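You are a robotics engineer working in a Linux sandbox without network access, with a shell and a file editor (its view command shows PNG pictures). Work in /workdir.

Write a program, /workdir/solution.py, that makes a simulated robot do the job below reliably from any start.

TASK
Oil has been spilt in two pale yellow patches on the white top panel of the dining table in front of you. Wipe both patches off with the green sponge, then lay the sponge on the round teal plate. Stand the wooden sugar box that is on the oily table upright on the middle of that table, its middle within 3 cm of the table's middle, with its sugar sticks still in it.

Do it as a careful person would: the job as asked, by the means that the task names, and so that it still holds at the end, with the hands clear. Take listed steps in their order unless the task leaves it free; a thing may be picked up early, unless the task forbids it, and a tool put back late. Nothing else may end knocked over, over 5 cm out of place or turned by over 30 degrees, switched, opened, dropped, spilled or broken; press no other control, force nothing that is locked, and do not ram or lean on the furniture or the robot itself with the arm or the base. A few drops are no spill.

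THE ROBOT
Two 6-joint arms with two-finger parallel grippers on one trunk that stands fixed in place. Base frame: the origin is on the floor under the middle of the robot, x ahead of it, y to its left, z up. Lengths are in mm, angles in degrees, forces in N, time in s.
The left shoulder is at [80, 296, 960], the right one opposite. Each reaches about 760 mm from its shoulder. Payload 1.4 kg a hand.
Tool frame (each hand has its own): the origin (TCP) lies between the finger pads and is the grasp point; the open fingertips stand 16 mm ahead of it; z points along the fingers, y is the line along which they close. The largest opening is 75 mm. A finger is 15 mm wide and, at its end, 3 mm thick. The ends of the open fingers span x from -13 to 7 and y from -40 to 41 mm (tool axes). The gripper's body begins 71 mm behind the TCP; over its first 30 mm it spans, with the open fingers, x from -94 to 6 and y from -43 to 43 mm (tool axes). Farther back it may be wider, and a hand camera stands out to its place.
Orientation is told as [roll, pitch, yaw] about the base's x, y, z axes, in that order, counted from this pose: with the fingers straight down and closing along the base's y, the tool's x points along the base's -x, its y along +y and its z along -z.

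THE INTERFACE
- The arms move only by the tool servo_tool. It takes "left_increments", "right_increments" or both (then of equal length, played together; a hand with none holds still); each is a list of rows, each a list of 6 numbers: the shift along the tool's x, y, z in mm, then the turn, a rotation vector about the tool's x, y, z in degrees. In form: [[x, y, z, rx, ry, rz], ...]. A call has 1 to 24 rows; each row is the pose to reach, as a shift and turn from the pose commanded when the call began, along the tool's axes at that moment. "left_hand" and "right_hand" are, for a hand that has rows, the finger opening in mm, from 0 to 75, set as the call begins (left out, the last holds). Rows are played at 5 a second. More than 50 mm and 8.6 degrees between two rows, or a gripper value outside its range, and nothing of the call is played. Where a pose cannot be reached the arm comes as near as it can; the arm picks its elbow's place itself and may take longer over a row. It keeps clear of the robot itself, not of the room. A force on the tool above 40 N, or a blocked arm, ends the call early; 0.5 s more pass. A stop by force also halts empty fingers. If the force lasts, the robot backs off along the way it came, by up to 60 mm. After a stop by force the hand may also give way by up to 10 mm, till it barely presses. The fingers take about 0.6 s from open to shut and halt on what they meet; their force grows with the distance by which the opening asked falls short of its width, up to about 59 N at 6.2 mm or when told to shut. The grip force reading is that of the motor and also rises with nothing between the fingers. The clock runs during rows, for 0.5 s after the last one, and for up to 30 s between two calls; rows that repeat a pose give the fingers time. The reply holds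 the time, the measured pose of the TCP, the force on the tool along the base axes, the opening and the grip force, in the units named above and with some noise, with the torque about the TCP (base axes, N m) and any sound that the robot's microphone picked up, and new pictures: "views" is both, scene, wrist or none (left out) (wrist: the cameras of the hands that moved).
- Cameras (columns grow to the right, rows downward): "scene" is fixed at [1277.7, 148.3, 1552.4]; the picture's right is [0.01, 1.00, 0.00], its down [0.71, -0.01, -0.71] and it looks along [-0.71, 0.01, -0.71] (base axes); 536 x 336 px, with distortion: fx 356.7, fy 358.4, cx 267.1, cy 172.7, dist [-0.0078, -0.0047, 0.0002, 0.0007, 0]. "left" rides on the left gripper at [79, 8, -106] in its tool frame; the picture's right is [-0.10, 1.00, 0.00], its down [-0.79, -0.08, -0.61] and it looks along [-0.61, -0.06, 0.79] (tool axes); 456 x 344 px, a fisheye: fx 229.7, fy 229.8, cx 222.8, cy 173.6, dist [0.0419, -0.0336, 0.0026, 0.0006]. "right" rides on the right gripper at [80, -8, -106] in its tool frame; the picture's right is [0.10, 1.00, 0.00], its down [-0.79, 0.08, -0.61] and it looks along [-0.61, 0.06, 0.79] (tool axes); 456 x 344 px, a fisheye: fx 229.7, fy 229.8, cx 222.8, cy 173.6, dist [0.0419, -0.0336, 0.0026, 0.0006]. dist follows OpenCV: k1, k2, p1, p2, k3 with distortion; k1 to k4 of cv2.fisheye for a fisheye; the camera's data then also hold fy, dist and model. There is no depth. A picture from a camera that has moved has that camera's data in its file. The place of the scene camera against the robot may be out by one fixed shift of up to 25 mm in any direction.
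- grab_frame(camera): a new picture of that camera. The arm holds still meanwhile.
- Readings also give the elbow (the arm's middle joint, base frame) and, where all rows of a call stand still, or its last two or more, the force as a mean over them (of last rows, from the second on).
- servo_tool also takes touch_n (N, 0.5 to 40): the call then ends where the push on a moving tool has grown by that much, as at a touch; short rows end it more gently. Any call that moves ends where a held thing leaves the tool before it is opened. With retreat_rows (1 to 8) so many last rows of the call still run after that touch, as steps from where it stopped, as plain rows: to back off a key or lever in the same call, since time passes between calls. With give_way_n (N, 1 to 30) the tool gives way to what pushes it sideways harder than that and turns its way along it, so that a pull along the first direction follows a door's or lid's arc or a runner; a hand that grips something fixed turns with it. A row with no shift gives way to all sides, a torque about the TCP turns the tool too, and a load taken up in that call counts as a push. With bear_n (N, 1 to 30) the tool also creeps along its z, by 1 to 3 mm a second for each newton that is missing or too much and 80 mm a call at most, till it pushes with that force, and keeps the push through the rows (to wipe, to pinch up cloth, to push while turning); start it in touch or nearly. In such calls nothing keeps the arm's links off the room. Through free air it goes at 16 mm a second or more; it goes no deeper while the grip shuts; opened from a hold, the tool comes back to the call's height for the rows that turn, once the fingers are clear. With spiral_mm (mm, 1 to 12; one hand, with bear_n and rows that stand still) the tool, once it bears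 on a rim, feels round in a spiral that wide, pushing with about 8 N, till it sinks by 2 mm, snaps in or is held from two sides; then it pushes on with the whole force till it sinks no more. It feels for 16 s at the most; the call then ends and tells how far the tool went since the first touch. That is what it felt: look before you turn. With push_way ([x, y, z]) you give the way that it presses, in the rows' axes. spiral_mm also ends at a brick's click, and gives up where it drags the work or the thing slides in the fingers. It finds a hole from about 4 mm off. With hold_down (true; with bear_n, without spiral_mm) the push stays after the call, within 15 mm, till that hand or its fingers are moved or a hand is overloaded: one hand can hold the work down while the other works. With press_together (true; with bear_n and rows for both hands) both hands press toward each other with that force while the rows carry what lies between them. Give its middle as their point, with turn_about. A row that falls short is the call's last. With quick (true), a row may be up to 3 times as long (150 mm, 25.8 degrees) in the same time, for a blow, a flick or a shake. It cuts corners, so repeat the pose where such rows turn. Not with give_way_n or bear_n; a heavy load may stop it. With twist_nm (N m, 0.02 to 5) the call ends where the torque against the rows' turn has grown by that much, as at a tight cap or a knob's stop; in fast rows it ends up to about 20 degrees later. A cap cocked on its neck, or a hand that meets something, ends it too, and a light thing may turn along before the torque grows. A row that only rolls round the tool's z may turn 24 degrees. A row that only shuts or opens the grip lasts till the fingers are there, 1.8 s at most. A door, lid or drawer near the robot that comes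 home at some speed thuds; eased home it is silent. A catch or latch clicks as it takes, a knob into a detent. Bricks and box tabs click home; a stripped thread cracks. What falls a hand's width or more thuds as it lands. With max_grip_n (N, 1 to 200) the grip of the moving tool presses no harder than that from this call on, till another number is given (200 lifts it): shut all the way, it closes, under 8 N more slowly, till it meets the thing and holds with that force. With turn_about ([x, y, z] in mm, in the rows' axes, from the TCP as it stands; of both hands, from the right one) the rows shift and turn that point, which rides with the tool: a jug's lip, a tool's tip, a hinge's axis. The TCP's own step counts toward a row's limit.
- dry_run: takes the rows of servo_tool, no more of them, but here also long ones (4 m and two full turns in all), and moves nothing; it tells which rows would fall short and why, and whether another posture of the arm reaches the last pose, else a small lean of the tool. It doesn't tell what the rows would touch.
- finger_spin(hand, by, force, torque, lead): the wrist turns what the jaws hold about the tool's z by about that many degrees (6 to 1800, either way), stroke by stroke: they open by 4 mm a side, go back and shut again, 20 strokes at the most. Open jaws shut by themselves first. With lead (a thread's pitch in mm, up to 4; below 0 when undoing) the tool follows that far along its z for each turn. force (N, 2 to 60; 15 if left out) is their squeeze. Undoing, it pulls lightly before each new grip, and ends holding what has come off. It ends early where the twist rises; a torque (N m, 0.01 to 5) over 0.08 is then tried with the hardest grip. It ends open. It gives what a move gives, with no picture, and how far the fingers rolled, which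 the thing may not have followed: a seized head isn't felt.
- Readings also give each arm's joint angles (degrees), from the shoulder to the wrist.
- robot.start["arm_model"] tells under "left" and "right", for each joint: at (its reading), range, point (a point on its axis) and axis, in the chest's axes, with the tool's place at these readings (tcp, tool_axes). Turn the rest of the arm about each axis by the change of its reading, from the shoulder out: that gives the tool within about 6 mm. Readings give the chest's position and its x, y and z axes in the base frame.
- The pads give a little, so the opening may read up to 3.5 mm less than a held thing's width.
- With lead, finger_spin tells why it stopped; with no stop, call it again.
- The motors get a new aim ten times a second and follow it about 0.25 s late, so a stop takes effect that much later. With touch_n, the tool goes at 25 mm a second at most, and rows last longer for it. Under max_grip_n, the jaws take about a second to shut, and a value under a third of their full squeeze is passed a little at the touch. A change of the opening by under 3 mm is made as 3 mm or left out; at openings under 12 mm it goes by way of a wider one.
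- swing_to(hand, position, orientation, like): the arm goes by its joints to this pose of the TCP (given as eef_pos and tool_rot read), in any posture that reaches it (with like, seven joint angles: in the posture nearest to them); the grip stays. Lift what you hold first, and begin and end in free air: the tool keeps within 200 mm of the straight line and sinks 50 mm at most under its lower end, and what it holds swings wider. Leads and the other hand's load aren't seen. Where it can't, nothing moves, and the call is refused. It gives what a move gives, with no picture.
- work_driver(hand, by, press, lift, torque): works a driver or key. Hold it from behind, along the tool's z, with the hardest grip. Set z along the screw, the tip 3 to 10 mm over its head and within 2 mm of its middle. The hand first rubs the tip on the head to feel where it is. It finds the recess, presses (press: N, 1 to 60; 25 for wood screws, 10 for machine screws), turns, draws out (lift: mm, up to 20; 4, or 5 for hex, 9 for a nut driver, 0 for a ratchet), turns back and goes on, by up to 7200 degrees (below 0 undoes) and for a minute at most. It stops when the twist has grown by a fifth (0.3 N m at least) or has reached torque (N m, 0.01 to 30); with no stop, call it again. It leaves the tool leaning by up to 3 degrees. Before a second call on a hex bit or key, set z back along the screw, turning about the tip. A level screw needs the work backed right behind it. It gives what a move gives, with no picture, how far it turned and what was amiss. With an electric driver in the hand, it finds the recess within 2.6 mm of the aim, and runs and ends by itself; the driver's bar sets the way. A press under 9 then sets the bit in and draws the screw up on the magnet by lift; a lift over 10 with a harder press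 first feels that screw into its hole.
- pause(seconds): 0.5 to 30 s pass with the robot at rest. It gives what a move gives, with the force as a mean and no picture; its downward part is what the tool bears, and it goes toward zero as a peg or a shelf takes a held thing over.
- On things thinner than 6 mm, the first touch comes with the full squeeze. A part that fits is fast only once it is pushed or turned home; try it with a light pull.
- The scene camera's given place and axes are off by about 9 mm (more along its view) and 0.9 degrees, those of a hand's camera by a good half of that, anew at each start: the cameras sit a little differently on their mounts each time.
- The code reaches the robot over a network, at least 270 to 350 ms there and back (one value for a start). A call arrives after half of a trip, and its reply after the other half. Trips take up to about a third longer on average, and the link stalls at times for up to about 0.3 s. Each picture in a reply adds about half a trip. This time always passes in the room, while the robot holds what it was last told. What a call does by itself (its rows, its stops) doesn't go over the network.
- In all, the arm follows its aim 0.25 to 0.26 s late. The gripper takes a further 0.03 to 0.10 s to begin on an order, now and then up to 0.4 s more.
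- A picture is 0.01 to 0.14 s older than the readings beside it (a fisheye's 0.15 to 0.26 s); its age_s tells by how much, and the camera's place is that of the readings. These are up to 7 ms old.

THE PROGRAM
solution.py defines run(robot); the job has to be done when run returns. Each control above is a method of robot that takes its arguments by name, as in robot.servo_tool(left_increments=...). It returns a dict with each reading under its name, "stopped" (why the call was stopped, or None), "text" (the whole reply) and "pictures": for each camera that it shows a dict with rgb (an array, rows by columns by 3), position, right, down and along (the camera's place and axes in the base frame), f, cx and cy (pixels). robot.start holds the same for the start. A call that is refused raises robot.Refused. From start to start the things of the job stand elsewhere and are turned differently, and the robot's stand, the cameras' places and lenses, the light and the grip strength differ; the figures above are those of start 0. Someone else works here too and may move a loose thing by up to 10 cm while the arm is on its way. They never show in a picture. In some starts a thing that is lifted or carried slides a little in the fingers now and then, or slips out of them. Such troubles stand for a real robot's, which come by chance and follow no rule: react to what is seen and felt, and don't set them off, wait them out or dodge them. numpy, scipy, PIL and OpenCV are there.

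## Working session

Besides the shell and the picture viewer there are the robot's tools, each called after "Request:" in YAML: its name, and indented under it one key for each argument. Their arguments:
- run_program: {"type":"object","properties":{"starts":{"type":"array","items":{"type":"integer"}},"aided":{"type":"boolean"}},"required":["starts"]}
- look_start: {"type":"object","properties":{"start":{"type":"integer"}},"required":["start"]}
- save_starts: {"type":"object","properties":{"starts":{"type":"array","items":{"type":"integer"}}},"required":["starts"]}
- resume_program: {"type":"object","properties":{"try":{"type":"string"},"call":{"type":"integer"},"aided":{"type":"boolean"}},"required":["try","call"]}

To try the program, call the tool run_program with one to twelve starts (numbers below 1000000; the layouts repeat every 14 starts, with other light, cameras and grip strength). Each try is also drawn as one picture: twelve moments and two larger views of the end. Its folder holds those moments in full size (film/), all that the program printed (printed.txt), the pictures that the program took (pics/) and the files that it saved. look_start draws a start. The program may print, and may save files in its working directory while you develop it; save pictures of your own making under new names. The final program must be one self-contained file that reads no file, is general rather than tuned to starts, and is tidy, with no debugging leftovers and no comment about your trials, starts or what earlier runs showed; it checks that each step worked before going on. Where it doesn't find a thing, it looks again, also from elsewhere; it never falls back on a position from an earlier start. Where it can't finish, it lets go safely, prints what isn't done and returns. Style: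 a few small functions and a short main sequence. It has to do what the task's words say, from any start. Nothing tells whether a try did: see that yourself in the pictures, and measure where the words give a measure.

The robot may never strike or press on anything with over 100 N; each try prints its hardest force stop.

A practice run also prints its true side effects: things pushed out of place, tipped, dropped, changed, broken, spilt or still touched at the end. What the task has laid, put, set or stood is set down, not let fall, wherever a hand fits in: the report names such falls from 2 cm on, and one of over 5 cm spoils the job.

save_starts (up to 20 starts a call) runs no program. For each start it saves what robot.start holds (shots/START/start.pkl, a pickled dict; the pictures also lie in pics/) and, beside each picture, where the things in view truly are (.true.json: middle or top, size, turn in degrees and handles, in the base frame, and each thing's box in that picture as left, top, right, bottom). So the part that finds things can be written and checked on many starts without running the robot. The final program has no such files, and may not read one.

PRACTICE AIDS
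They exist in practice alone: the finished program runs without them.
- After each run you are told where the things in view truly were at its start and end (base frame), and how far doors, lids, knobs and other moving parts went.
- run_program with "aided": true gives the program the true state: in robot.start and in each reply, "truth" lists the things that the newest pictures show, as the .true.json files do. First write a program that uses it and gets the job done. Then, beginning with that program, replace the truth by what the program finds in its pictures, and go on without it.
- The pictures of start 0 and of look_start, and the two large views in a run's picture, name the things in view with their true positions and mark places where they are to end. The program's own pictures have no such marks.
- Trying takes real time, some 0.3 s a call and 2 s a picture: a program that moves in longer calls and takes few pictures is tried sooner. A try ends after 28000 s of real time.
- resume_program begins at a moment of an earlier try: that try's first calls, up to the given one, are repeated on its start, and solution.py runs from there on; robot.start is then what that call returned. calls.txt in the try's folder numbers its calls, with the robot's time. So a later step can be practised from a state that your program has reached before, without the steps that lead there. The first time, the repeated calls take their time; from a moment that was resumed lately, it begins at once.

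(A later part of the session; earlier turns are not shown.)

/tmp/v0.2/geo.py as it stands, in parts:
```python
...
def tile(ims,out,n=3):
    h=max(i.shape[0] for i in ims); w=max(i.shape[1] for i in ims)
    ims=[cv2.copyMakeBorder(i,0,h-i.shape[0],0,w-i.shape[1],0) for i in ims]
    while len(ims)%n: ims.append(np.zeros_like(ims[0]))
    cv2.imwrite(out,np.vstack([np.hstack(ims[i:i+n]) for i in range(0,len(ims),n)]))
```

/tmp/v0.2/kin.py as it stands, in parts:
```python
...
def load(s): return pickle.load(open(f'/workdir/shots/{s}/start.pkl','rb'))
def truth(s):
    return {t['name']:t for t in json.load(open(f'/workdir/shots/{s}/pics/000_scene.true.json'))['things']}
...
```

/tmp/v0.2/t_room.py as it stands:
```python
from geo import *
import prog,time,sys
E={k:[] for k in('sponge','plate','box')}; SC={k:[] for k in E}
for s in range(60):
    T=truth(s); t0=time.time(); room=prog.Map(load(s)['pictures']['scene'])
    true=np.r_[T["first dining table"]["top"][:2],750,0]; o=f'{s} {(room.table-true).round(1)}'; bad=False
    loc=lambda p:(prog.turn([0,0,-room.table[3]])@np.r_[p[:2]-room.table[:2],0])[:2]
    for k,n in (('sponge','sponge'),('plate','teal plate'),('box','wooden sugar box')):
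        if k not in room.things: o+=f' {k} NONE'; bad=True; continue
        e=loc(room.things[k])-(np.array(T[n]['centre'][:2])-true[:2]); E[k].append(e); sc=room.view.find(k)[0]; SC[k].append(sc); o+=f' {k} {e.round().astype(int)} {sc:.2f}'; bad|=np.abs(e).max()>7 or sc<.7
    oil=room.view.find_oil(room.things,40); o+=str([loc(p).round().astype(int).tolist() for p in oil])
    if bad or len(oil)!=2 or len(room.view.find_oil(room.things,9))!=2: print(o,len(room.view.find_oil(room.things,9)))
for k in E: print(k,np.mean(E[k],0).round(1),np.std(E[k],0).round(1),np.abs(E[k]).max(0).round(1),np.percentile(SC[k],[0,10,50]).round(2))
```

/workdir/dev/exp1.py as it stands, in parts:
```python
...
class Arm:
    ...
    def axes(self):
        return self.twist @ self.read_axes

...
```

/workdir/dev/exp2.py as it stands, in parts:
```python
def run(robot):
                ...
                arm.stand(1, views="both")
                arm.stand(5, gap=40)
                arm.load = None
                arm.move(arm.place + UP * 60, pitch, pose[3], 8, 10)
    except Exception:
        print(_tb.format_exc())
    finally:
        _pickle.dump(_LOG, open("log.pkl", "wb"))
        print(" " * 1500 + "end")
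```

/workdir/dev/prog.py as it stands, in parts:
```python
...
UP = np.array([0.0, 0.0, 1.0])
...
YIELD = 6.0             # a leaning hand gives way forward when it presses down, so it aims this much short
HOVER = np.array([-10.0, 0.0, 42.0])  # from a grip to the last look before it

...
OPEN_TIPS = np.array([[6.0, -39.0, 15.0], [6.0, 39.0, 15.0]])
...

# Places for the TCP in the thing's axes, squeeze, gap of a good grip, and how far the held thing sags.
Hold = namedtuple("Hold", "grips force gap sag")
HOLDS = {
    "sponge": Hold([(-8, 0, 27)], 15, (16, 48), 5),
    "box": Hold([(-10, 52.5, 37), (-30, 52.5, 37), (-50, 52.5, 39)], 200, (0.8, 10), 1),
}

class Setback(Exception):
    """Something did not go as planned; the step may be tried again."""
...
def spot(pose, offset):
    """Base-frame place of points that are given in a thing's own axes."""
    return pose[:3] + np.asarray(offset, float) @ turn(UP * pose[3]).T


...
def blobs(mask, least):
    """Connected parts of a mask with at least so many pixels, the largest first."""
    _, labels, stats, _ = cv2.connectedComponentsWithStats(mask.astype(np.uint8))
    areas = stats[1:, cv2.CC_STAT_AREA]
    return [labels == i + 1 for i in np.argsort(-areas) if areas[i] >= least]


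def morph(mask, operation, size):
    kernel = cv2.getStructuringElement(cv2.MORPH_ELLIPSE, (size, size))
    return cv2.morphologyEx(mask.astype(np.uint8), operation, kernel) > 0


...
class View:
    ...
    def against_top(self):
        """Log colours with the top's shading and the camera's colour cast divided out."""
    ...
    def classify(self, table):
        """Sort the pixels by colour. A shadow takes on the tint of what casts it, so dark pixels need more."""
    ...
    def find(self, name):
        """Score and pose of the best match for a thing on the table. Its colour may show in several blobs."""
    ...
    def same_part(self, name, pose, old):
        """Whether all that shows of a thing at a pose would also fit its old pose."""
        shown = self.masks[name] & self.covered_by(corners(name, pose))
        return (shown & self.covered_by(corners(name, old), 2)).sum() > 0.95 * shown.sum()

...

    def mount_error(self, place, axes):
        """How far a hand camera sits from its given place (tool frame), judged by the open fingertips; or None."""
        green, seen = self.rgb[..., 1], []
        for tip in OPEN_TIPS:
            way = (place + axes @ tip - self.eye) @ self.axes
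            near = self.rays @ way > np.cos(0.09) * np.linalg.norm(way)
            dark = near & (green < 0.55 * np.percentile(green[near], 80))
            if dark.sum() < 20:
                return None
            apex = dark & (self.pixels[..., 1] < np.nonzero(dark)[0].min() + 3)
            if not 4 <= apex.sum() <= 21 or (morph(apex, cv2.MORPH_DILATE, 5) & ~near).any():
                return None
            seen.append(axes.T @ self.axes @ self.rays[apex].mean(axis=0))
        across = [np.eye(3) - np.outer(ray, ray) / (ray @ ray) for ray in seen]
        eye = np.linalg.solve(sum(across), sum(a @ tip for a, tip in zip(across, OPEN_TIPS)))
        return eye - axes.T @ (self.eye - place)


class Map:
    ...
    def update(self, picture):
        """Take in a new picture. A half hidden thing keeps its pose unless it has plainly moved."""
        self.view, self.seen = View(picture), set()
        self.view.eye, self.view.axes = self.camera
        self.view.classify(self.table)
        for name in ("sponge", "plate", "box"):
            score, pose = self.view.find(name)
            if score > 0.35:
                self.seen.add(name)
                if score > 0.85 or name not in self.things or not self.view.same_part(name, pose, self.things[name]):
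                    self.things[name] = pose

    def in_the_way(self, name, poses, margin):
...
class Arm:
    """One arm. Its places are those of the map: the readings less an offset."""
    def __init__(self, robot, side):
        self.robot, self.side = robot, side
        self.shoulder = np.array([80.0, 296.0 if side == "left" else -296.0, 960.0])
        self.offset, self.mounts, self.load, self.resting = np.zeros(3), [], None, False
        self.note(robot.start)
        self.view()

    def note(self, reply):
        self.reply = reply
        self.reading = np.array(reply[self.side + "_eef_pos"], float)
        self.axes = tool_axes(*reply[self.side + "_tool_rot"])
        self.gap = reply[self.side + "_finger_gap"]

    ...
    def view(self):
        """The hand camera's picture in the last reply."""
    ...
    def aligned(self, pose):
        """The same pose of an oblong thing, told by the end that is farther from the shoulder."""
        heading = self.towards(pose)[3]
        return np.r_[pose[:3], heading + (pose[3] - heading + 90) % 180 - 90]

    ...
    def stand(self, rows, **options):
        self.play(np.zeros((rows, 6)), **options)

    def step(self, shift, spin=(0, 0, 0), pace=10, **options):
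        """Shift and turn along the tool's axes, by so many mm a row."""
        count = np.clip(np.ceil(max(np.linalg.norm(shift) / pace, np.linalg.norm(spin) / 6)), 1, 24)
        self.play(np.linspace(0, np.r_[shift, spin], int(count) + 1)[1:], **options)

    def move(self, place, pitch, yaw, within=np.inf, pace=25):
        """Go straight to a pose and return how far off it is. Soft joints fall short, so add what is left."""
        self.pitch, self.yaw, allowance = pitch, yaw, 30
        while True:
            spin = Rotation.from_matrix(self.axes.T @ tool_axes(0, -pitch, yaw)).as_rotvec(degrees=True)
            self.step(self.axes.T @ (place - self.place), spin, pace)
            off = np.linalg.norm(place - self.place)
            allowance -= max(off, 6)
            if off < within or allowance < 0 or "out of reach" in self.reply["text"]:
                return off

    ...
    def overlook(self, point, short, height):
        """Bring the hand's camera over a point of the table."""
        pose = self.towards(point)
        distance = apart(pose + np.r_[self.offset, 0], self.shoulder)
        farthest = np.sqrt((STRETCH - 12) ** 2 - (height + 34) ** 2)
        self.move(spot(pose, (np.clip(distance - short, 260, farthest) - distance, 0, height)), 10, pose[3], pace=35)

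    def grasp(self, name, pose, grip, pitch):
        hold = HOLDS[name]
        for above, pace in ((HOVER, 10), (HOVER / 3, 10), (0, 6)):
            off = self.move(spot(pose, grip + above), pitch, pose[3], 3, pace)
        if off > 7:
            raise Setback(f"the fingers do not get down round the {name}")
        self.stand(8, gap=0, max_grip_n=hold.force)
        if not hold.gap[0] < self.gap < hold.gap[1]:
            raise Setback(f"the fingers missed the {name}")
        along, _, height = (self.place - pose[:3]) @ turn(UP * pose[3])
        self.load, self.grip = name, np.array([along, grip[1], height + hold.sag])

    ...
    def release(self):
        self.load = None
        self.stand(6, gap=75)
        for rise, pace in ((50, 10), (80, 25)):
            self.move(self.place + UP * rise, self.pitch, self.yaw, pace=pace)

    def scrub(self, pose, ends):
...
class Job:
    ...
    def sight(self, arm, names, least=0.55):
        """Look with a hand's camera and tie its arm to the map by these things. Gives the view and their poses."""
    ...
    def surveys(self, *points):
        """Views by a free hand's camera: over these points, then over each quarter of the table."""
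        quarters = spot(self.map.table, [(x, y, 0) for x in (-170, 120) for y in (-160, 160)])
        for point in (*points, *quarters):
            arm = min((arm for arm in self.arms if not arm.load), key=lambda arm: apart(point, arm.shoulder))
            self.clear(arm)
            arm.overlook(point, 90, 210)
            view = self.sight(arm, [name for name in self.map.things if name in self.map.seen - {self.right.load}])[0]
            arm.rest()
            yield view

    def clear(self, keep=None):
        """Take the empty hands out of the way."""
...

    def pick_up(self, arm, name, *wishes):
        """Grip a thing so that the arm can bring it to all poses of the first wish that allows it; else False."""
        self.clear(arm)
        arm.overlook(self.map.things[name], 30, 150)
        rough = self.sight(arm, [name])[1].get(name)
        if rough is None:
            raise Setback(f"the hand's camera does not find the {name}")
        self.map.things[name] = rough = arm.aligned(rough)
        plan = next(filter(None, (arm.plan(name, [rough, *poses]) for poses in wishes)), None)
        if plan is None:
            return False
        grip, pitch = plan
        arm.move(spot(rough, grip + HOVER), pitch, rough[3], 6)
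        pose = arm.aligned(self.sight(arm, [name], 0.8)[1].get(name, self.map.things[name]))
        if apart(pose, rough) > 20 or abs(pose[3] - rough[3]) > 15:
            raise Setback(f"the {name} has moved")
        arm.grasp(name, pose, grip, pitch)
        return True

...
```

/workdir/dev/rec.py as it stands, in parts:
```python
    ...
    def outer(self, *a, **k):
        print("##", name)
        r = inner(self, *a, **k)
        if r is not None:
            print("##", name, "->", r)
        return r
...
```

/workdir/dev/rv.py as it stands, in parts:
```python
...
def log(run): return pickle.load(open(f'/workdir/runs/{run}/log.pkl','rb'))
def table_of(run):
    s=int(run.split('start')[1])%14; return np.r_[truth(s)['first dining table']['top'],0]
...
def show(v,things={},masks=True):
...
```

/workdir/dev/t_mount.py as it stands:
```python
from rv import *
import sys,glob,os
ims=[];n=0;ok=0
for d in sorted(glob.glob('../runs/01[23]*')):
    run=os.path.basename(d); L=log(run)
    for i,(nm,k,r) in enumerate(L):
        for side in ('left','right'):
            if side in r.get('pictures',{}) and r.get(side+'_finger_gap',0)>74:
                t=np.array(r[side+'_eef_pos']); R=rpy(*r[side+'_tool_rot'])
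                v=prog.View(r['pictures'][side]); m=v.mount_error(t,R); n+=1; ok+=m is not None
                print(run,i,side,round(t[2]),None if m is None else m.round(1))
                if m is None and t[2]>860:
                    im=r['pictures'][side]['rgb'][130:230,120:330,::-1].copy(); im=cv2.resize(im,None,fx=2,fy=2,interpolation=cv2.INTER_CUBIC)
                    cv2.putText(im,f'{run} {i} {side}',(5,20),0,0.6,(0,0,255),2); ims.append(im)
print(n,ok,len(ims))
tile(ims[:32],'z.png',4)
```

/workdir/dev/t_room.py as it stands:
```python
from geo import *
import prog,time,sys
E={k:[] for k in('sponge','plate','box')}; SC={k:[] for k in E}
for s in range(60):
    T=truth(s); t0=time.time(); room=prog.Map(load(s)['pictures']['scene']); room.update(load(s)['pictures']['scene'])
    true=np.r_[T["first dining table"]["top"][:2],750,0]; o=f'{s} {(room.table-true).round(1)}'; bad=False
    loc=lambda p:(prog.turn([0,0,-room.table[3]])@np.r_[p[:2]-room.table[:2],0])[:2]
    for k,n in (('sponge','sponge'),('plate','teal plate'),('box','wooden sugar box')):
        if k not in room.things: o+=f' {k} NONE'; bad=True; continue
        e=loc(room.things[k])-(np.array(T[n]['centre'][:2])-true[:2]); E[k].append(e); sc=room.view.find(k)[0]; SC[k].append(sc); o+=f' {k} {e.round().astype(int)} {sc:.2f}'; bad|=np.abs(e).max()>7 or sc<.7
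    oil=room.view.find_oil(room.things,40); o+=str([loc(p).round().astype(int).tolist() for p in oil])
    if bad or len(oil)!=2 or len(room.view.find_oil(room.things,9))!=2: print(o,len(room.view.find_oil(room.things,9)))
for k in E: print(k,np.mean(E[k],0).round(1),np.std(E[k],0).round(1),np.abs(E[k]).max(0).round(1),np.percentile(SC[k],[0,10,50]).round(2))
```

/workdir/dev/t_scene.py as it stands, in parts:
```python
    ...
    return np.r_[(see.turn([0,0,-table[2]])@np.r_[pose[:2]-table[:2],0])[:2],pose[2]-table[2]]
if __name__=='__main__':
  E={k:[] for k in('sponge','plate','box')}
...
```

```bash
cd /workdir/dev; sed -i 's/" " \* 1500/" " * 2600/' rec.py exp2.py; cat > t_data.py <<'EOF'
from rv import *
import sys,glob,os
np.set_printoptions(suppress=True,linewidth=200)
D=[]
for d in sorted(glob.glob('../runs/01[45]*')):
    run=os.path.basename(d); L=log(run); s=int(run.split('start')[1])%14; T=truth(s)
    for side,name,full in (('right','sponge','sponge'),('left','box','wooden sugar box')):
        looks=[i for i,(n,k,r) in enumerate(L) if n!='start' and side in r.get('pictures',{}) and r[side+'_finger_gap']>74]
        touch=[i for i,(n,k,r) in enumerate(L) if 'bear_n' in k and side+'_increments' in k][-1]
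        r=L[touch][2]; p=np.radians(-r[side+'_tool_rot'][1])
        dz=r[side+'_eef_pos'][2]-750-(16*np.cos(p)+7*np.sin(p))
        dy=None
        g=[i for i,(n,k,r) in enumerate(L) if side in r.get('pictures',{}) and r[side+'_finger_gap']<8]
        if g:
            r=L[g[0]][2]; b=[t for t in r['truth'] if t['name']==full][0]; a=np.radians(b['yaw'])
            dy=(np.array(r[side+'_eef_pos'])-b['centre'])@[-np.sin(a),np.cos(a),0]-52.3
        c=T[full]['centre']; yaw=0
        if name=='sponge':
            q=np.array(T['sponge']['corners']); e=q[0]-q[1]; yaw=(np.degrees(np.arctan2(e[1],e[0]))+90)%180-90
        D.append(dict(run=run,side=side,name=name,looks=[L[i][2] for i in looks],start=L[0][2],dz=dz,dy=dy,true=np.r_[c[:2],750,yaw],table=table_of(run)))
        print(run,name,len(looks),round(dz,1),None if dy is None else round(dy,1))
pickle.dump(D,open('data.pkl','wb'))
EOF
python t_data.py
cat > t_est.py <<'EOF'
from rv import *
import sys
from multiprocessing import Pool
np.set_printoptions(suppress=True,linewidth=200)
D=pickle.load(open('data.pkl','rb'))
class R: pass
def one(a):
    d,doubt=a
    rb=R(); rb.start=d['start']; arm=prog.Arm(rb,d['side']); out=[]
    for r in d['looks']:
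        arm.note(r); v=arm.view()
        if doubt: v.doubt=doubt
        v.classify(d['table']); sc,p=v.find(d['name'])
        if p is None: out.append([0]+[np.nan]*4); continue
        e=p-d['true']; e[3]=(e[3]+90)%180-90
        out.append([sc,e[0],e[1]-(d['dy'] if d['dy'] is not None else 0),e[2]-d['dz'],e[3]])
    return out
if __name__=='__main__':
    name=sys.argv[1]; DD=[d for d in D if d['name']==name]
    for doubt in eval(sys.argv[2]):
        with Pool(8) as P: O=np.array(P.map(one,[(d,doubt) for d in DD]))
        print(doubt)
        if len(sys.argv)>3:
            for d,o in zip(DD,O): print(d['run'][4:].ljust(8),'%5.1f'%d['dz'],' | '.join('%.2f %3.0f %3.0f %3.0f %2.0f'%tuple(x) for x in o))
        print('  mean',' | '.join('%.2f %4.1f %4.1f %4.1f %4.1f'%tuple(x) for x in np.nanmean(O,0)))
        print('  std ',' | '.join('%.2f %4.1f %4.1f %4.1f %4.1f'%tuple(x) for x in np.nanstd(O,0)))
EOF
nproc; python t_est.py box '[(4,2.5,2.5),(8,4,4)]' v;  python t_est.py sponge '[(4,2.5,2.5),(8,4,4)]' v
```

```text
014_start11 sponge 5 5.8 None
014_start11 box 5 7.3 -2.5
014_start12 sponge 5 -4.3 None
014_start12 box 5 13.1 -5.1
015_start0 sponge 5 8.8 None
015_start0 box 5 0.4 -2.0
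015_start1 sponge 5 3.8 None
015_start1 box 5 1.4 -2.1
015_start10 sponge 5 -7.4 None
015_start10 box 5 -2.6 1.3
015_start13 sponge 5 -0.1 None
015_start13 box 5 6.0 0.4
015_start2 sponge 5 2.8 None
015_start2 box 5 -0.9 0.4
015_start3 sponge 5 -3.8 None
015_start3 box 5 3.1 None
015_start4 sponge 5 -2.4 None
015_start4 box 5 -0.4 -1.9
015_start5 sponge 5 3.2 None
015_start5 box 5 -2.8 0.5
015_start6 sponge 5 3.1 None
015_start6 box 5 0.9 -1.8
015_start7 sponge 5 -2.4 None
015_start7 box 5 -4.9 -1.9
015_start8 sponge 5 -0.7 None
015_start8 box 5 0.5 -1.0
015_start9 sponge 5 -0.2 None
015_start9 box 5 0.5 -0.9
2
(4, 2.5, 2.5)
start11    7.3 0.94   2  -1  -7 -1 | 0.96   3  -2  -7 -0 | 0.93   8   1  -1 -1 | 0.90   5   2  -3 -1 | 0.80   8  -0  -4 -1
start12   13.1 0.67  45  -7 -12 -2 | 0.95  10  -8  -8 -2 | 0.70 -10   2 -16 -2 | 0.86  10  -0  -7 -3 | 0.71   8   2  -8 -1
start0     0.4 0.97   1   1  -2  1 | 0.96   1   1  -1  2 | 0.95   4   3  -0  1 | 0.91   4   3  -2  0 | 0.90   3   3  -3 -0
start1     1.4 0.97   2   0  -1 -0 | 0.97  -0  -1  -1  0 | 0.93   3   4  -1 -1 | 0.83   3   2  -2 -0 | 0.80   3   2  -2 -0
start10   -2.6 0.98  -0  -1   2  1 | 0.97   0  -0   1  2 | 0.94   3   1   1  0 | 0.88   6  -4   2 -1 | 0.80   4  -2   0 -1
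start13    6.0 0.97   6   1  -5  2 | 0.96   4   6  -6  3 | 0.91   8  -0   1  1 | 0.90  10  -2  -2 -0 | 0.80  12  -3  -4 -1
start2    -0.9 0.84  -4   8  -2  2 | 0.87  -5   9  -2  2 | 0.66  -2  -1   2  1 | 0.55 -20  -2   2  0 | 0.30 -84  -3   1  1
start3     3.1 0.92   3  -2  -4 -1 | 0.91   4  -3  -5 -1 | 0.77   5  -1  -3 -5 | 0.70   6  -2  -5 -5 | 0.46 -19  18  -2 -87
start4    -0.4 0.95  -6  -4  -3 -4 | 0.93  -4  -5  -2 -4 | 0.78  -0   2  -3 -4 | 0.71   0  -0  -3 -4 | 0.57 -11  -3  -5 -4
start5    -2.8 0.97  -1  -2   2 -2 | 0.95  -1  -3   1 -1 | 0.89   4  -1  -1 -2 | 0.88   3  -1  -1 -2 | 0.74   5  -2  -0 -3
start6     0.9 0.98   2   1  -2  7 | 0.91   3   5  -3  8 | 0.95  10   6  -0  6 | 0.90  11   3  -1  6 | 0.85  11   1  -1  5
start7    -4.9 0.95  -3   5   2 -0 | 0.95  -2   3   3  0 | 0.92   3   3   1 -0 | 0.93   6  -1   2 -0 | 0.63 -36  -1   2 -1
start8     0.5 0.95  -2   0  -2  1 | 0.95  -1   1  -3  0 | 0.81   5  -0  -1 -1 | 0.83   6  -3  -0 -2 | 0.78  11  -6  -3 -1
start9     0.5 0.94  -2  -6  -1 -2 | 0.94  -0  -3  -1 -2 | 0.92   0  -1  -1 -4 | 0.85   1  -2  -1 -4 | 0.87  -4  -3   4 -4
  mean 0.93  3.2 -0.5 -2.5  0.1 | 0.94  0.8 -0.1 -2.5  0.5 | 0.86  2.9  1.2 -1.6 -0.9 | 0.83  3.6 -0.5 -1.5 -1.2 | 0.71 -6.4  0.2 -1.8 -7.1
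  std  0.08 12.0  3.8  3.6  2.5 | 0.03  3.7  4.4  3.1  2.6 | 0.10  4.8  2.1  4.2  2.6 | 0.10  7.1  2.0  2.5  2.5 | 0.16 25.1  5.5  3.0 22.2
(8, 4, 4)
start11    7.3 0.94   2  -0  -7 -1 | 0.96   3  -2  -8 -0 | 0.93   7   1  -0 -1 | 0.90   4   2  -2 -1 | 0.80   9   0  -5 -1
start12   13.1 0.98  22  -7   2 -2 | 0.95   9  -8  -7 -2 | 0.69 -14   2 -17 -2 | 0.87   9  -1  -5 -3 | 0.61   1   3  -9 -2
start0     0.4 0.97   2   1  -2  1 | 0.96   1   0  -1  2 | 0.95   4   3  -0  1 | 0.91   4   3  -2  0 | 0.90   3   3  -5 -0
start1     1.4 0.97   2   1  -1 -0 | 0.97  -0  -1  -2  0 | 0.93   3   5  -1 -1 | 0.83   3   2  -2 -0 | 0.81   3   2  -2 -0
start10   -2.6 0.98   0  -1   1  1 | 0.97   0  -0   1  2 | 0.94   3   1   0  0 | 0.88   6  -4   2 -0 | 0.79   5  -4   3 -1
start13    6.0 0.97   5   1  -5  2 | 0.96   4   6  -6  3 | 0.92   9  -3   3  1 | 0.90   9  -2  -1 -0 | 0.81  14  -3  -4 -0
start2    -0.9 0.85  -4   9  -4  2 | 0.88  -5  10  -6  2 | 0.66  -2   0   2  1 | 0.55 -19  -1   2  0 | 0.41 -34 -26  -3 -51
start3     3.1 0.92   4  -1  -5 -1 | 0.91   4  -2  -7 -1 | 0.77   5  -1  -4 -5 | 0.70   7  -3  -8 -6 | 0.74  12  -4  -5 -5
start4    -0.4 0.95  -5  -5  -6 -4 | 0.93  -4  -5  -3 -4 | 0.78   0   2  -3 -4 | 0.71   0  -0  -3 -4 | 0.57 -10  -2  -5 -4
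start5    -2.8 0.97  -1  -3   1 -2 | 0.95  -0  -3   1 -1 | 0.89   4  -1  -2 -3 | 0.88   4  -1  -1 -2 | 0.74   5  -3  -1 -3
start6     0.9 0.98   2   1  -2  7 | 0.91   3   6  -5  7 | 0.95  10   6  -1  6 | 0.90  10   3  -1  6 | 0.85  11   1  -2  5
start7    -4.9 0.95  -2   5   1 -0 | 0.95  -2   3   1  0 | 0.92   4   3  -0 -0 | 0.93   7  -2   2 -0 | 0.63 -33  -1   1 -1
start8     0.5 0.95  -1   0  -3  0 | 0.95  -1   1  -4  0 | 0.81   5  -0  -1 -1 | 0.84   7  -6   1 -2 | 0.78  11  -6  -4 -2
start9     0.5 0.94  -2  -6  -1 -2 | 0.95  -1  -3  -1 -2 | 0.92   0  -2  -1 -4 | 0.85   1  -3  -1 -4 | 0.88  -4  -4   5 -4
  mean 0.95  1.6 -0.3 -2.3  0.1 | 0.94  0.8  0.1 -3.3  0.5 | 0.86  2.6  1.2 -1.8 -0.9 | 0.83  3.8 -0.9 -1.4 -1.3 | 0.74 -0.5 -3.1 -2.4 -5.0
  std  0.03  6.3  4.0  2.9  2.5 | 0.03  3.5  4.5  3.0  2.6 | 0.10  5.6  2.4  4.6  2.6 | 0.10  6.9  2.7  2.7  2.6 | 0.13 14.8  7.0  3.5 13.0
(4, 2.5, 2.5)
start11    5.8 0.97   3  10  -2  3 | 0.97  -1  12  -3  3 | 0.94   2  11   3  3 | 0.94   2   9   3  2 | 0.92   0   9   2  3
start12   -4.3 0.96  -4   2   6  2 | 0.95  -4   2   6  2 | 0.95   2  -2   7  3 | 0.95   1  -3   6  3 | 0.92  -1  -3   4  3
start0     8.8 0.97   3   6  -4  1 | 0.97   2   6  -5  0 | 0.96   2  12   1 -0 | 0.96  -1  12   2 -1 | 0.95  -2  12   1 -1
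start1     3.8 0.97  -1   8  -0 -2 | 0.97  -2   6  -1 -3 | 0.96   1   7   3 -1 | 0.96   0   6   3 -1 | 0.93  -2   4   1 -2
start10   -7.4 0.95  -4   4  11  1 | 0.95  -5  -2   8  0 | 0.96  -1  -5   8  2 | 0.94  -1  -5   6  1 | 0.91  -2  -5   3  2
start13   -0.1 0.97  -3   1   3  0 | 0.97  -5   1   3  0 | 0.96   0   3   6  1 | 0.95  -1   0   5  0 | 0.91  -2   1   3  1
start2     2.8 0.96   1   6   1  0 | 0.97  -1   4   0 -0 | 0.96   1   5   5  1 | 0.95   1   5   5  0 | 0.91  -1   3   4  0
start3    -3.8 0.97  -3   2   6  0 | 0.96  -3  -2   6 -0 | 0.96   0  -1   7 -0 | 0.94   0  -3   5 -0 | 0.83   0  -2   2 -0
start4    -2.4 0.97  -3   3   5 -1 | 0.95  -3   1   4 -1 | 0.96   1  -1   7 -1 | 0.95  -0  -3   6 -1 | 0.94  -2  -2   5 -1
start5     3.2 0.97   4   5   2 -1 | 0.96   1   3   1 -2 | 0.96   2   6   5 -1 | 0.95  -0   7   5 -1 | 0.93  -2   5   4 -1
start6     3.1 0.97   2   7   2 -2 | 0.97  -0   6   2 -2 | 0.97   2   6   4 -1 | 0.97   1   4   5 -2 | 0.95  -1   4   5 -2
start7    -2.4 0.96  -5  -3   4 -4 | 0.95  -2 -11   4 -5 | 0.95   3  -5   6 -3 | 0.96   1  -4   6 -3 | 0.94  -1  -4   5 -4
start8    -0.7 0.96  -0  -3   4 -1 | 0.96  -2  -6   3 -1 | 0.96   2  -3   5 -0 | 0.94   1  -2   5 -1 | 0.92   0  -3   3 -1
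start9    -0.2 0.96  -0  -2   3 -1 | 0.96  -1  -5   2 -2 | 0.96   2  -3   5 -1 | 0.95   1  -3   4 -2 | 0.91  -1  -2   3 -1
  mean 0.97 -0.7  3.2  2.9 -0.4 | 0.96 -1.9  1.0  2.0 -0.7 | 0.96  1.4  2.0  5.2 -0.1 | 0.95  0.2  1.5  4.7 -0.3 | 0.92 -1.2  1.2  3.1 -0.3
  std  0.01  2.9  3.8  3.7  1.9 | 0.01  1.9  5.8  3.4  1.9 | 0.01  1.0  5.5  1.7  1.6 | 0.01  0.8  5.4  1.3  1.6 | 0.03  0.9  4.9  1.3  1.8
(8, 4, 4)
start11    5.8 0.97   3  10   1  3 | 0.97  -1  11   1  3 | 0.96   0  10   7  2 | 0.95   0   9   5  2 | 0.92  -0   9   3  3
start12   -4.3 0.96  -1   2   9  3 | 0.96  -2   3  10  2 | 0.96   2  -1  10  3 | 0.95   1  -3   7  3 | 0.93  -1  -3   4  3
start0     8.8 0.97   1   7  -2  0 | 0.97   0   5  -3  0 | 0.97  -1  11   5 -1 | 0.96  -3  11   4 -1 | 0.95  -4  11   3 -1
start1     3.8 0.97  -1   7   3 -2 | 0.97  -2   6   2 -2 | 0.97  -0   6   7 -1 | 0.96  -1   6   5 -1 | 0.93  -2   4   2 -2
start10   -7.4 0.96  -2   5  16  1 | 0.97  -3  -2  11  1 | 0.96  -0  -4   9  2 | 0.94  -1  -5   6  1 | 0.91  -1  -5   3  2
start13   -0.1 0.97  -2   1   7  1 | 0.97  -6   1   6  0 | 0.96  -1   3   9  1 | 0.96  -2   0   7  1 | 0.91  -2   1   3  1
start2     2.8 0.96   2   6   4  0 | 0.97  -1   3   4  0 | 0.97  -0   5   8  1 | 0.95  -1   5   7  0 | 0.92  -2   3   5  1
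start3    -3.8 0.97  -2   4   8  0 | 0.97  -3  -1   9  0 | 0.96  -0  -1   8 -0 | 0.94   0  -3   5 -0 | 0.84   1  -1   2 -1
start4    -2.4 0.97  -2   4   7 -1 | 0.96  -2   1   8 -1 | 0.97   1  -1   9 -1 | 0.95  -1  -3   8 -1 | 0.94  -2  -2   5 -1
start5     3.2 0.97   3   5   7 -1 | 0.97  -0   2   6 -1 | 0.97   0   6   9 -1 | 0.95  -2   7   7 -1 | 0.94  -3   5   5 -1
start6     3.1 0.97   1   7   6 -2 | 0.97  -1   6   6 -2 | 0.98   1   5  10 -1 | 0.97  -1   4   8 -2 | 0.95  -2   4   7 -2
start7    -2.4 0.96  -3  -2   7 -4 | 0.96  -1 -11   7 -5 | 0.96   3  -5   9 -3 | 0.96   0  -4   8 -4 | 0.94  -1  -4   5 -4
start8    -0.7 0.97   1  -2   7 -1 | 0.96  -2  -5   6 -1 | 0.96   1  -3   7 -1 | 0.95  -0  -1   6 -1 | 0.93   0  -3   3 -1
start9    -0.2 0.96   1  -0   6 -1 | 0.97  -0  -4   6 -1 | 0.96   1  -2   7 -1 | 0.95  -0  -3   6 -2 | 0.91  -1  -2   3 -1
  mean 0.97 -0.0  3.9  6.1 -0.3 | 0.97 -1.7  1.0  5.7 -0.4 | 0.96  0.4  2.1  8.2 -0.1 | 0.95 -0.6  1.5  6.3 -0.3 | 0.92 -1.6  1.2  3.8 -0.4
  std  0.00  2.0  3.5  3.9  1.9 | 0.00  1.4  5.4  3.5  1.8 | 0.01  1.2  5.0  1.3  1.6 | 0.01  1.0  5.1  1.2  1.6 | 0.03  1.2  4.8  1.4  1.8
```

```bash
cd /workdir/dev; cat > t_warm.py <<'EOF'
from rv import *
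D=pickle.load(open('data.pkl','rb'))
class R: pass
ims=[]
for d in D:
    if d['name']!='box' or d['run'][4:] not in('start2','start3','start4','start12','start8','start1'): continue
    rb=R(); rb.start=d['start']; arm=prog.Arm(rb,d['side'])
    for j,r in enumerate(d['looks']):
        arm.note(r); v=arm.view()
        if j!=3: continue
        v.classify(d['table']); red,green,blue=v.against_top(); w=red-blue
        im=cv2.applyColorMap((np.clip(w/0.6,0,1)*255).astype(np.uint8),cv2.COLORMAP_JET)
        ims+=[r['pictures']['left']['rgb'][:,:,::-1],im,show(v)]
tile(ims,'z.png',3)
EOF
python t_warm.py
```

```text
(no output)
```

View /workdir/dev/z.png

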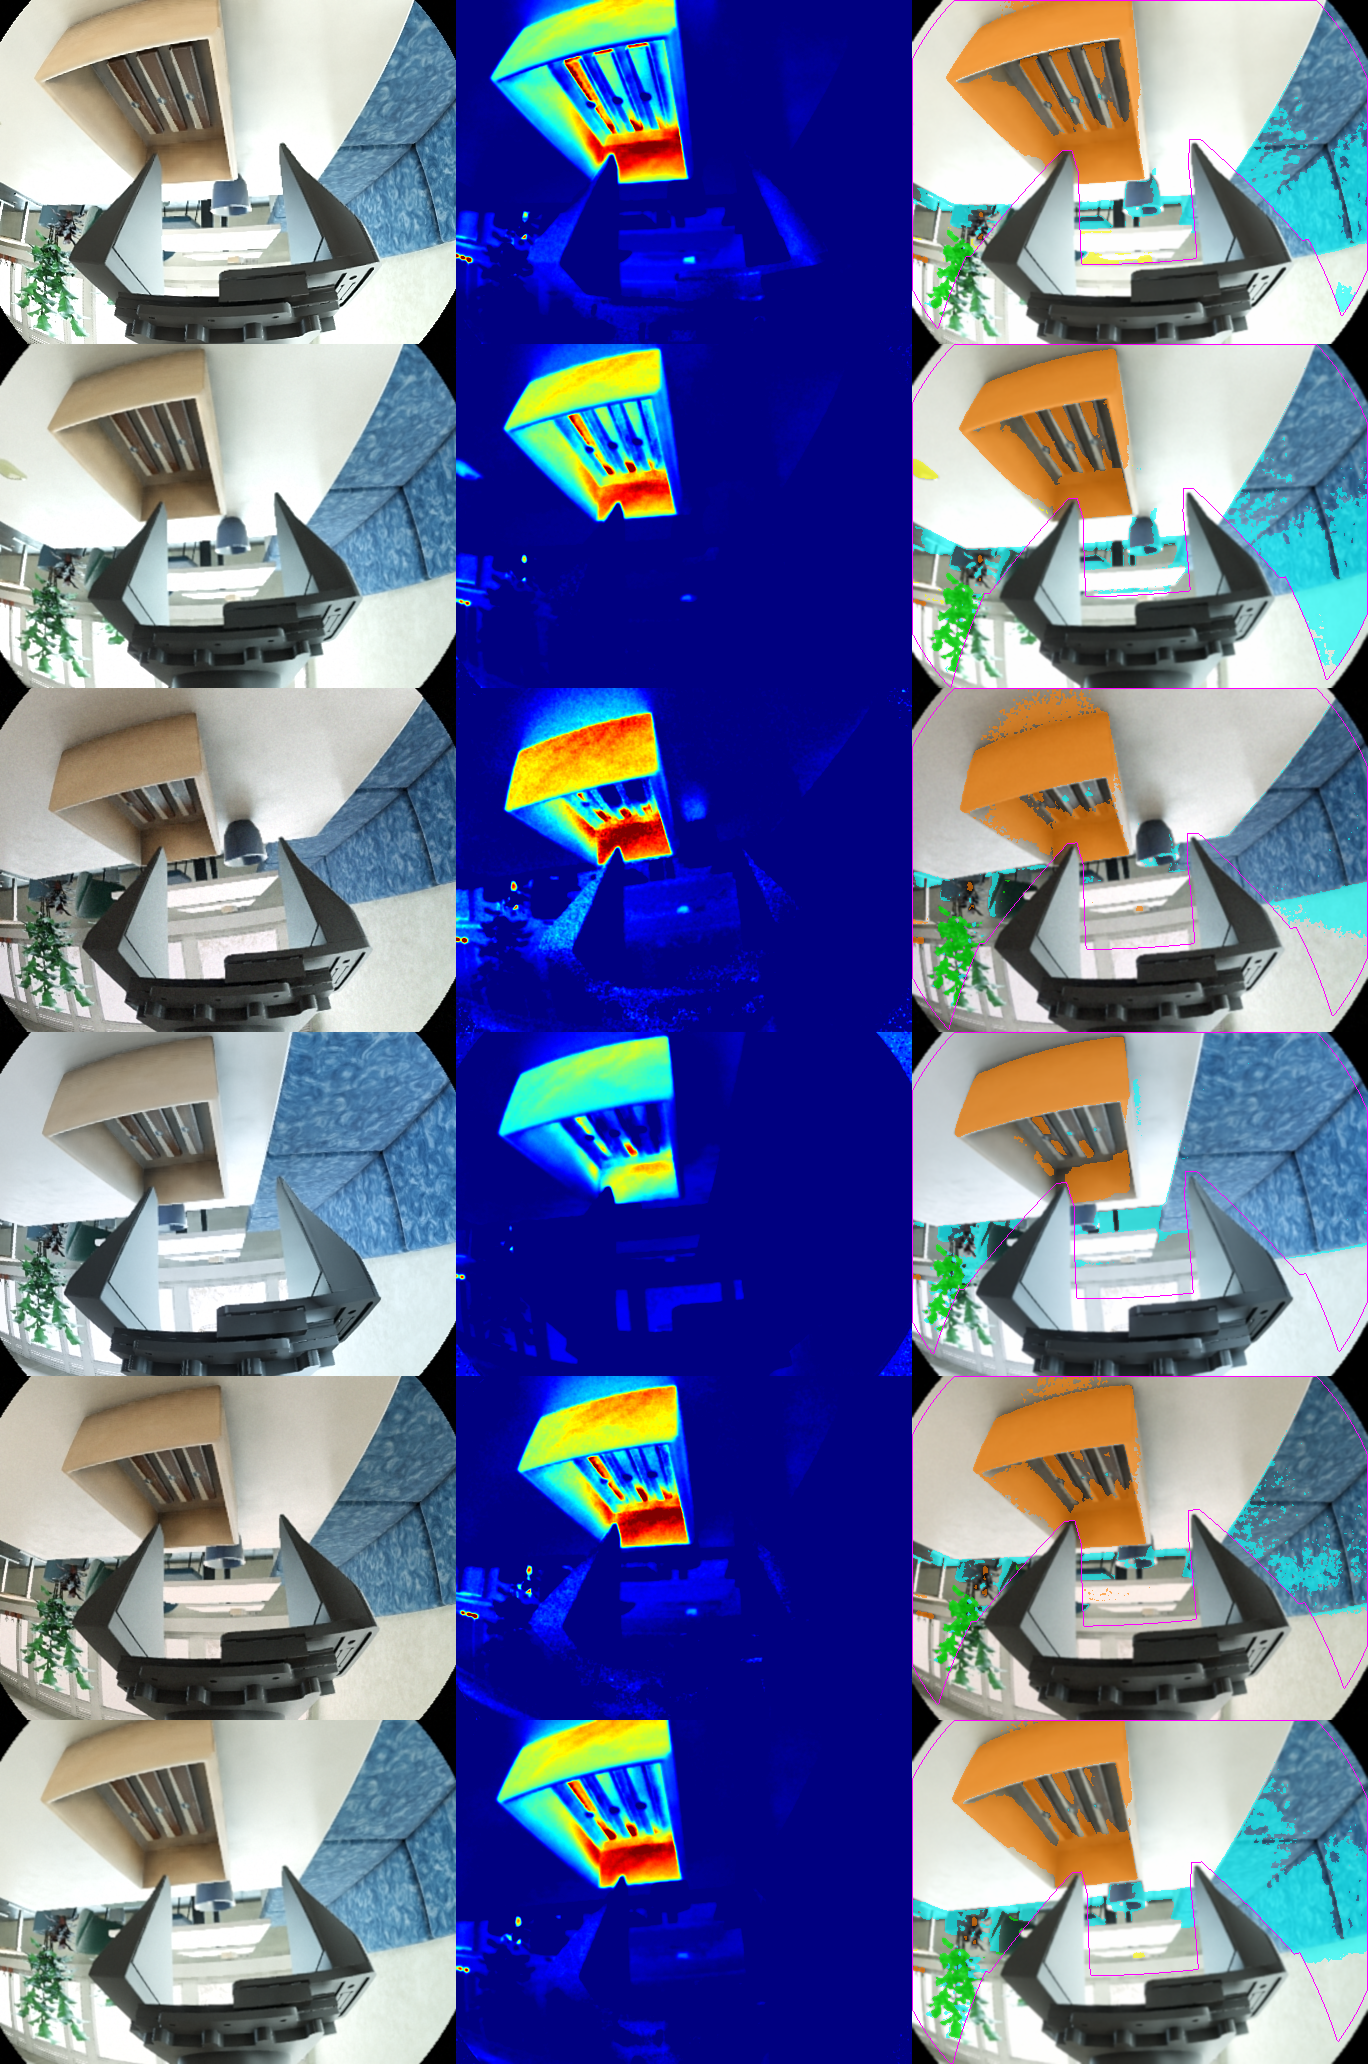

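```bash
cd /workdir/dev; cp prog.py prog_v2.py; python - <<'EOF'
s=open('prog.py').read()
def rep(a,b):
    global s
    assert s.count(a)==1,(s.count(a),a)
    s=s.replace(a,b)
rep('HOVER = np.array([-10.0, 0.0, 42.0])','HOVER = np.array([-20.0, 0.0, 68.0])')
rep('''# Places for the TCP in the thing's axes, squeeze, gap of a good grip, and how far the held thing sags.
Hold = namedtuple("Hold", "grips force gap sag")
HOLDS = {
    "sponge": Hold([(-8, 0, 27)], 15, (16, 48), 5),
    "box": Hold([(-10, 52.5, 37), (-30, 52.5, 37), (-50, 52.5, 39)], 200, (0.8, 10), 1),
}''','''# Places for the TCP in the thing's axes, opening, squeeze, gap of a good grip, and how far the held thing sags.
# The box is taken by its left wall; the inner finger stays above and beside the sugar sticks.
Hold = namedtuple("Hold", "grips opening force gap sag")
HOLDS = {
    "sponge": Hold([(-8, 0, 24.5)], 75, 15, (16, 48), 5),
    "box": Hold([(-10, 52.5, 43), (-30, 52.5, 43), (-50, 52.5, 43)], 38, 200, (0.8, 10), 1),
}''')
rep('''    def mount_error(self, place, axes):
        """How far a hand camera sits from its given place (tool frame), judged by the open fingertips; or None."""
        green, seen = self.rgb[..., 1], []
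        for tip in OPEN_TIPS:
            way = (place + axes @ tip - self.eye) @ self.axes
            near = self.rays @ way > np.cos(0.09) * np.linalg.norm(way)
            dark = near & (green < 0.55 * np.percentile(green[near], 80))
            if dark.sum() < 20:
                return None
            apex = dark & (self.pixels[..., 1] < np.nonzero(dark)[0].min() + 3)
            if not 4 <= apex.sum() <= 21 or (morph(apex, cv2.MORPH_DILATE, 5) & ~near).any():
                return None
            seen.append(axes.T @ self.axes @ self.rays[apex].mean(axis=0))
        across = [np.eye(3) - np.outer(ray, ray) / (ray @ ray) for ray in seen]
''','''    def fingertip(self, point):
        """Direction of the dark fingertip that is expected at a point, if it stands out clearly; or None."""
        way, green, row = (point - self.eye) @ self.axes, self.rgb[..., 1], self.pixels[..., 1]
        near = self.rays @ way > np.cos(0.1) * np.linalg.norm(way)
        light = np.percentile(green[near], 80)
        finger = max(blobs(near & (green < 0.55 * light), 20), key=lambda part: row[part].max(), default=None)
        if finger is None:
            return None
        apex = finger & (row < row[finger].min() + 3)
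        halo = morph(apex, cv2.MORPH_DILATE, 9) & ~morph(finger, cv2.MORPH_DILATE, 7)
        clear = 4 <= apex.sum() <= 21 and green[halo].min() > 0.7 * light
        return self.axes @ self.rays[apex].mean(axis=0) if clear else None

    def mount_error(self, place, axes):
        """How far a hand camera sits from its given place (tool frame), judged by the open fingertips; or None."""
        seen = [self.fingertip(place + axes @ tip) for tip in OPEN_TIPS]
        if any(ray is None for ray in seen):
            return None
        across = [np.eye(3) - np.outer(ray, ray) / (ray @ ray) for ray in seen @ axes]
''')
rep('''            if score > 0.35:
                self.seen.add(name)
                if score > 0.85 or name not in self.things or not self.view.same_part(name, pose, self.things[name]):
                    self.things[name] = pose
''','''            if name in self.things and 0.15 < score < 0.85 and self.view.same_part(name, pose, self.things[name]):
                self.seen.add(name)
            elif score > 0.35:
                self.seen.add(name)
                self.things[name] = pose
''')
rep('''        self.offset, self.mounts, self.load, self.resting = np.zeros(3), [], None, False
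''','''        self.offset, self.mounts = np.zeros(3), []
        self.load, self.opening, self.resting = None, 75, False
''')
rep('''    def move(self, place, pitch, yaw, within=np.inf, pace=25):''','''    def move(self, place, pitch, yaw, within=np.inf, pace=25, gap=None):''')
rep('''self.step(self.axes.T @ (place - self.place), spin, pace)''','''self.step(self.axes.T @ (place - self.place), spin, pace, gap=gap)''')
rep('''        for above, pace in ((HOVER, 10), (HOVER / 3, 10), (0, 6)):
            off = self.move(spot(pose, grip + above), pitch, pose[3], 3, pace)
''','''        self.opening = hold.opening
        for above, pace in ((HOVER * 0.7, 10), (HOVER * 0.5, 10), (HOVER * 0.15, 8), (0, 5)):
            off = self.move(spot(pose, grip + above), pitch, pose[3], 3, pace, self.opening)
''')
rep('''        self.stand(6, gap=75)
        for rise, pace in ((50, 10), (80, 25)):
            self.move(self.place + UP * rise, self.pitch, self.yaw, pace=pace)
''','''        self.stand(6, gap=self.opening)
        self.move(self.place + UP * 55, self.pitch, self.yaw, 15, 10)
        self.move(self.place + UP * 80, self.pitch, self.yaw, gap=75)
''')
rep('''        self.clear(arm)
        arm.overlook(self.map.things[name], 30, 150)
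        rough = self.sight(arm, [name])[1].get(name)
        if rough is None:
            raise Setback(f"the hand's camera does not find the {name}")
        self.map.things[name] = rough = arm.aligned(rough)
''','''        self.map.things[name] = rough = self.approach(arm, name)
''')
rep('''    def pick_up(self, arm, name, *wishes):''','''    def approach(self, arm, name):
        """Find a thing with the hand's camera, from one place after another till the fingertips show as well."""
        self.clear(arm)
        pose = None
        for short in (80, 130, 30):
            arm.overlook(self.map.things[name], short, 150)
            pose = self.sight(arm, [name])[1].get(name, pose)
            if pose is not None and arm.mounts:
                break
        if pose is None:
            raise Setback(f"the hand's camera does not find the {name}")
        return arm.aligned(pose)

    def pick_up(self, arm, name, *wishes):''')
rep('''self.sight(arm, [name], 0.8)''','''self.sight(arm, [name], 0.65)''')
open('prog.py','w').write(s)
EOF
sed -i "s#runs/01\[23\]\*#runs/01[2-5]*#" t_mount.py; python t_mount.py > /tmp/m.txt; tail -1 /tmp/m.txt; python - <<'EOF'
import re,collections,numpy as np
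G=collections.defaultdict(list)
for l in open('/tmp/m.txt'):
    m=re.match(r'\d+_start(\d+) (\d+) (\w+) (\d+) (.*)',l)
    if m: G[(int(m[1]),m[3])].append(None if m[5]=='None' else np.array(m[5].strip('[]').split(),float))
for k,v in sorted(G.items()):
    a=np.array([x for x in v if x is not None])
    print(k,len(a),'/',len(v),np.median(a,0).round(1) if len(a) else '', np.abs(a-np.median(a,0)).max().round(1) if len(a) else '',end=' | ' if k[1]=='left' else '\n')
EOF
```

```text
313 208 68
(0, 'left') 3 / 6 [  3.3   1.5 -11.4] 0.7 | (0, 'right') 5 / 6 [ 4.1  0.4 -1.1] 0.5
(1, 'left') 5 / 6 [ 6.6  3.5 -5.5] 3.1 | (1, 'right') 5 / 6 [ 1.  -1.2 -2.5] 0.4
(2, 'left') 7 / 12 [4.4 2.9 0.1] 0.9 | (2, 'right') 9 / 9 [-4.6  1.7  5. ] 0.8
(3, 'left') 2 / 6 [-3.8  5.6  6.8] 0.7 | (3, 'right') 4 / 6 [2.1 4.2 2.8] 0.5
(4, 'left') 6 / 10 [-2.9  1.8  0. ] 8.4 | (4, 'right') 7 / 9 [1.3 5.3 2.2] 0.5
(5, 'left') 5 / 10 [-2.8 -1.3  4.4] 0.8 | (5, 'right') 7 / 9 [3.  4.6 2.3] 0.8
(6, 'left') 2 / 10 [-0.9 -4.2 -1.7] 0.0 | (6, 'right') 7 / 9 [4.  1.9 2.1] 0.4
(7, 'left') 5 / 10 [-0.6 -1.3 -0.3] 1.9 | (7, 'right') 7 / 9 [-3.  -2.   4.8] 0.4
(8, 'left') 6 / 10 [ 4.2 -1.1 -1.8] 1.2 | (8, 'right') 9 / 9 [-4.   4.1  4.6] 0.7
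(9, 'left') 3 / 10 [-6.7  3.1  8.7] 0.3 | (9, 'right') 7 / 9 [0.3 0.5 6.3] 0.5
(10, 'left') 7 / 12 [ 4.6 -1.4 -2.9] 0.6 | (10, 'right') 9 / 11 [ 5.3 -2.5  6.8] 0.6
(11, 'left') 7 / 12 [3.7 6.2 0.3] 0.7 | (11, 'right') 9 / 9 [-2.8 -1.2 -0.5] 0.8
(12, 'left') 5 / 10 [-2.5  2.4  5.7] 1.2 | (12, 'right') 7 / 9 [-11.4  -2.    8.7] 0.7
(13, 'left') 3 / 6 [-5.  -2.3  8.2] 0.2 | (13, 'right') 5 / 6 [ 8.9 -3.9  1.1] 0.6
(14, 'left') 3 / 6 [2.8 3.2 3.2] 0.6 | (14, 'right') 3 / 3 [-0.5  6.9  4.5] 0.9
(15, 'left') 0 / 4   | (15, 'right') 2 / 3 [3.4 2.4 6.4] 0.1
(26, 'left') 4 / 4 [ 3.8 -4.8 -3.4] 1.3 | (26, 'right') 2 / 3 [-2.1 -1.4  8.5] 0.2
(28, 'left') 5 / 6 [ 7.8  4.6 -0.2] 1.3 | (28, 'right') 3 / 3 [ 6.1 -3.1 -0.1] 0.5
(38, 'left') 4 / 6 [ 0.2  6.2 -3.8] 0.7 | (38, 'right') 2 / 3 [-7.2 -2.   5.8] 0.2
(45, 'left') 2 / 4 [-6.8 -3.3  6.2] 0.2 | (45, 'right') 4 / 5 [1.8 3.7 6.1] 0.6
(52, 'left') 4 / 6 [ 1.4  3.2 -0.7] 0.2 | (52, 'right') 2 / 3 [ 0.7 -4.5  1.6] 0.2
(54, 'left') 3 / 5 [-3.9 -3.4  0.1] 0.3 | (54, 'right') 2 / 3 [-5.  -0.4  1.2] 0.2
```

```bash
cd /workdir/dev; cat prog.py rec.py > ../solution.py; python t_room.py 2>&1 | tail -5
```

```text
52 [-7.6  5.7  0.  -0.4] sponge [0 1] 0.94 plate [ 8 -5] 0.91 box [2 1] 0.95[[-7, -109], [-159, -61]] 2
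54 [0.2 0.4 0.  0.2] sponge [3 0] 0.96 plate [-9 -2] 0.85 box [3 1] 0.93[[-7, -111], [-158, -62]] 2
sponge [0.  0.2] [0.9 0.7] [2.6 1.6] [0.93 0.94 0.96]
plate [ 0.2 -1. ] [2.9 1.8] [8.6 7.6] [0.71 0.86 0.92]
box [1.  0.2] [1.8 1.7] [4.1 3.8] [0.86 0.92 0.95]
```

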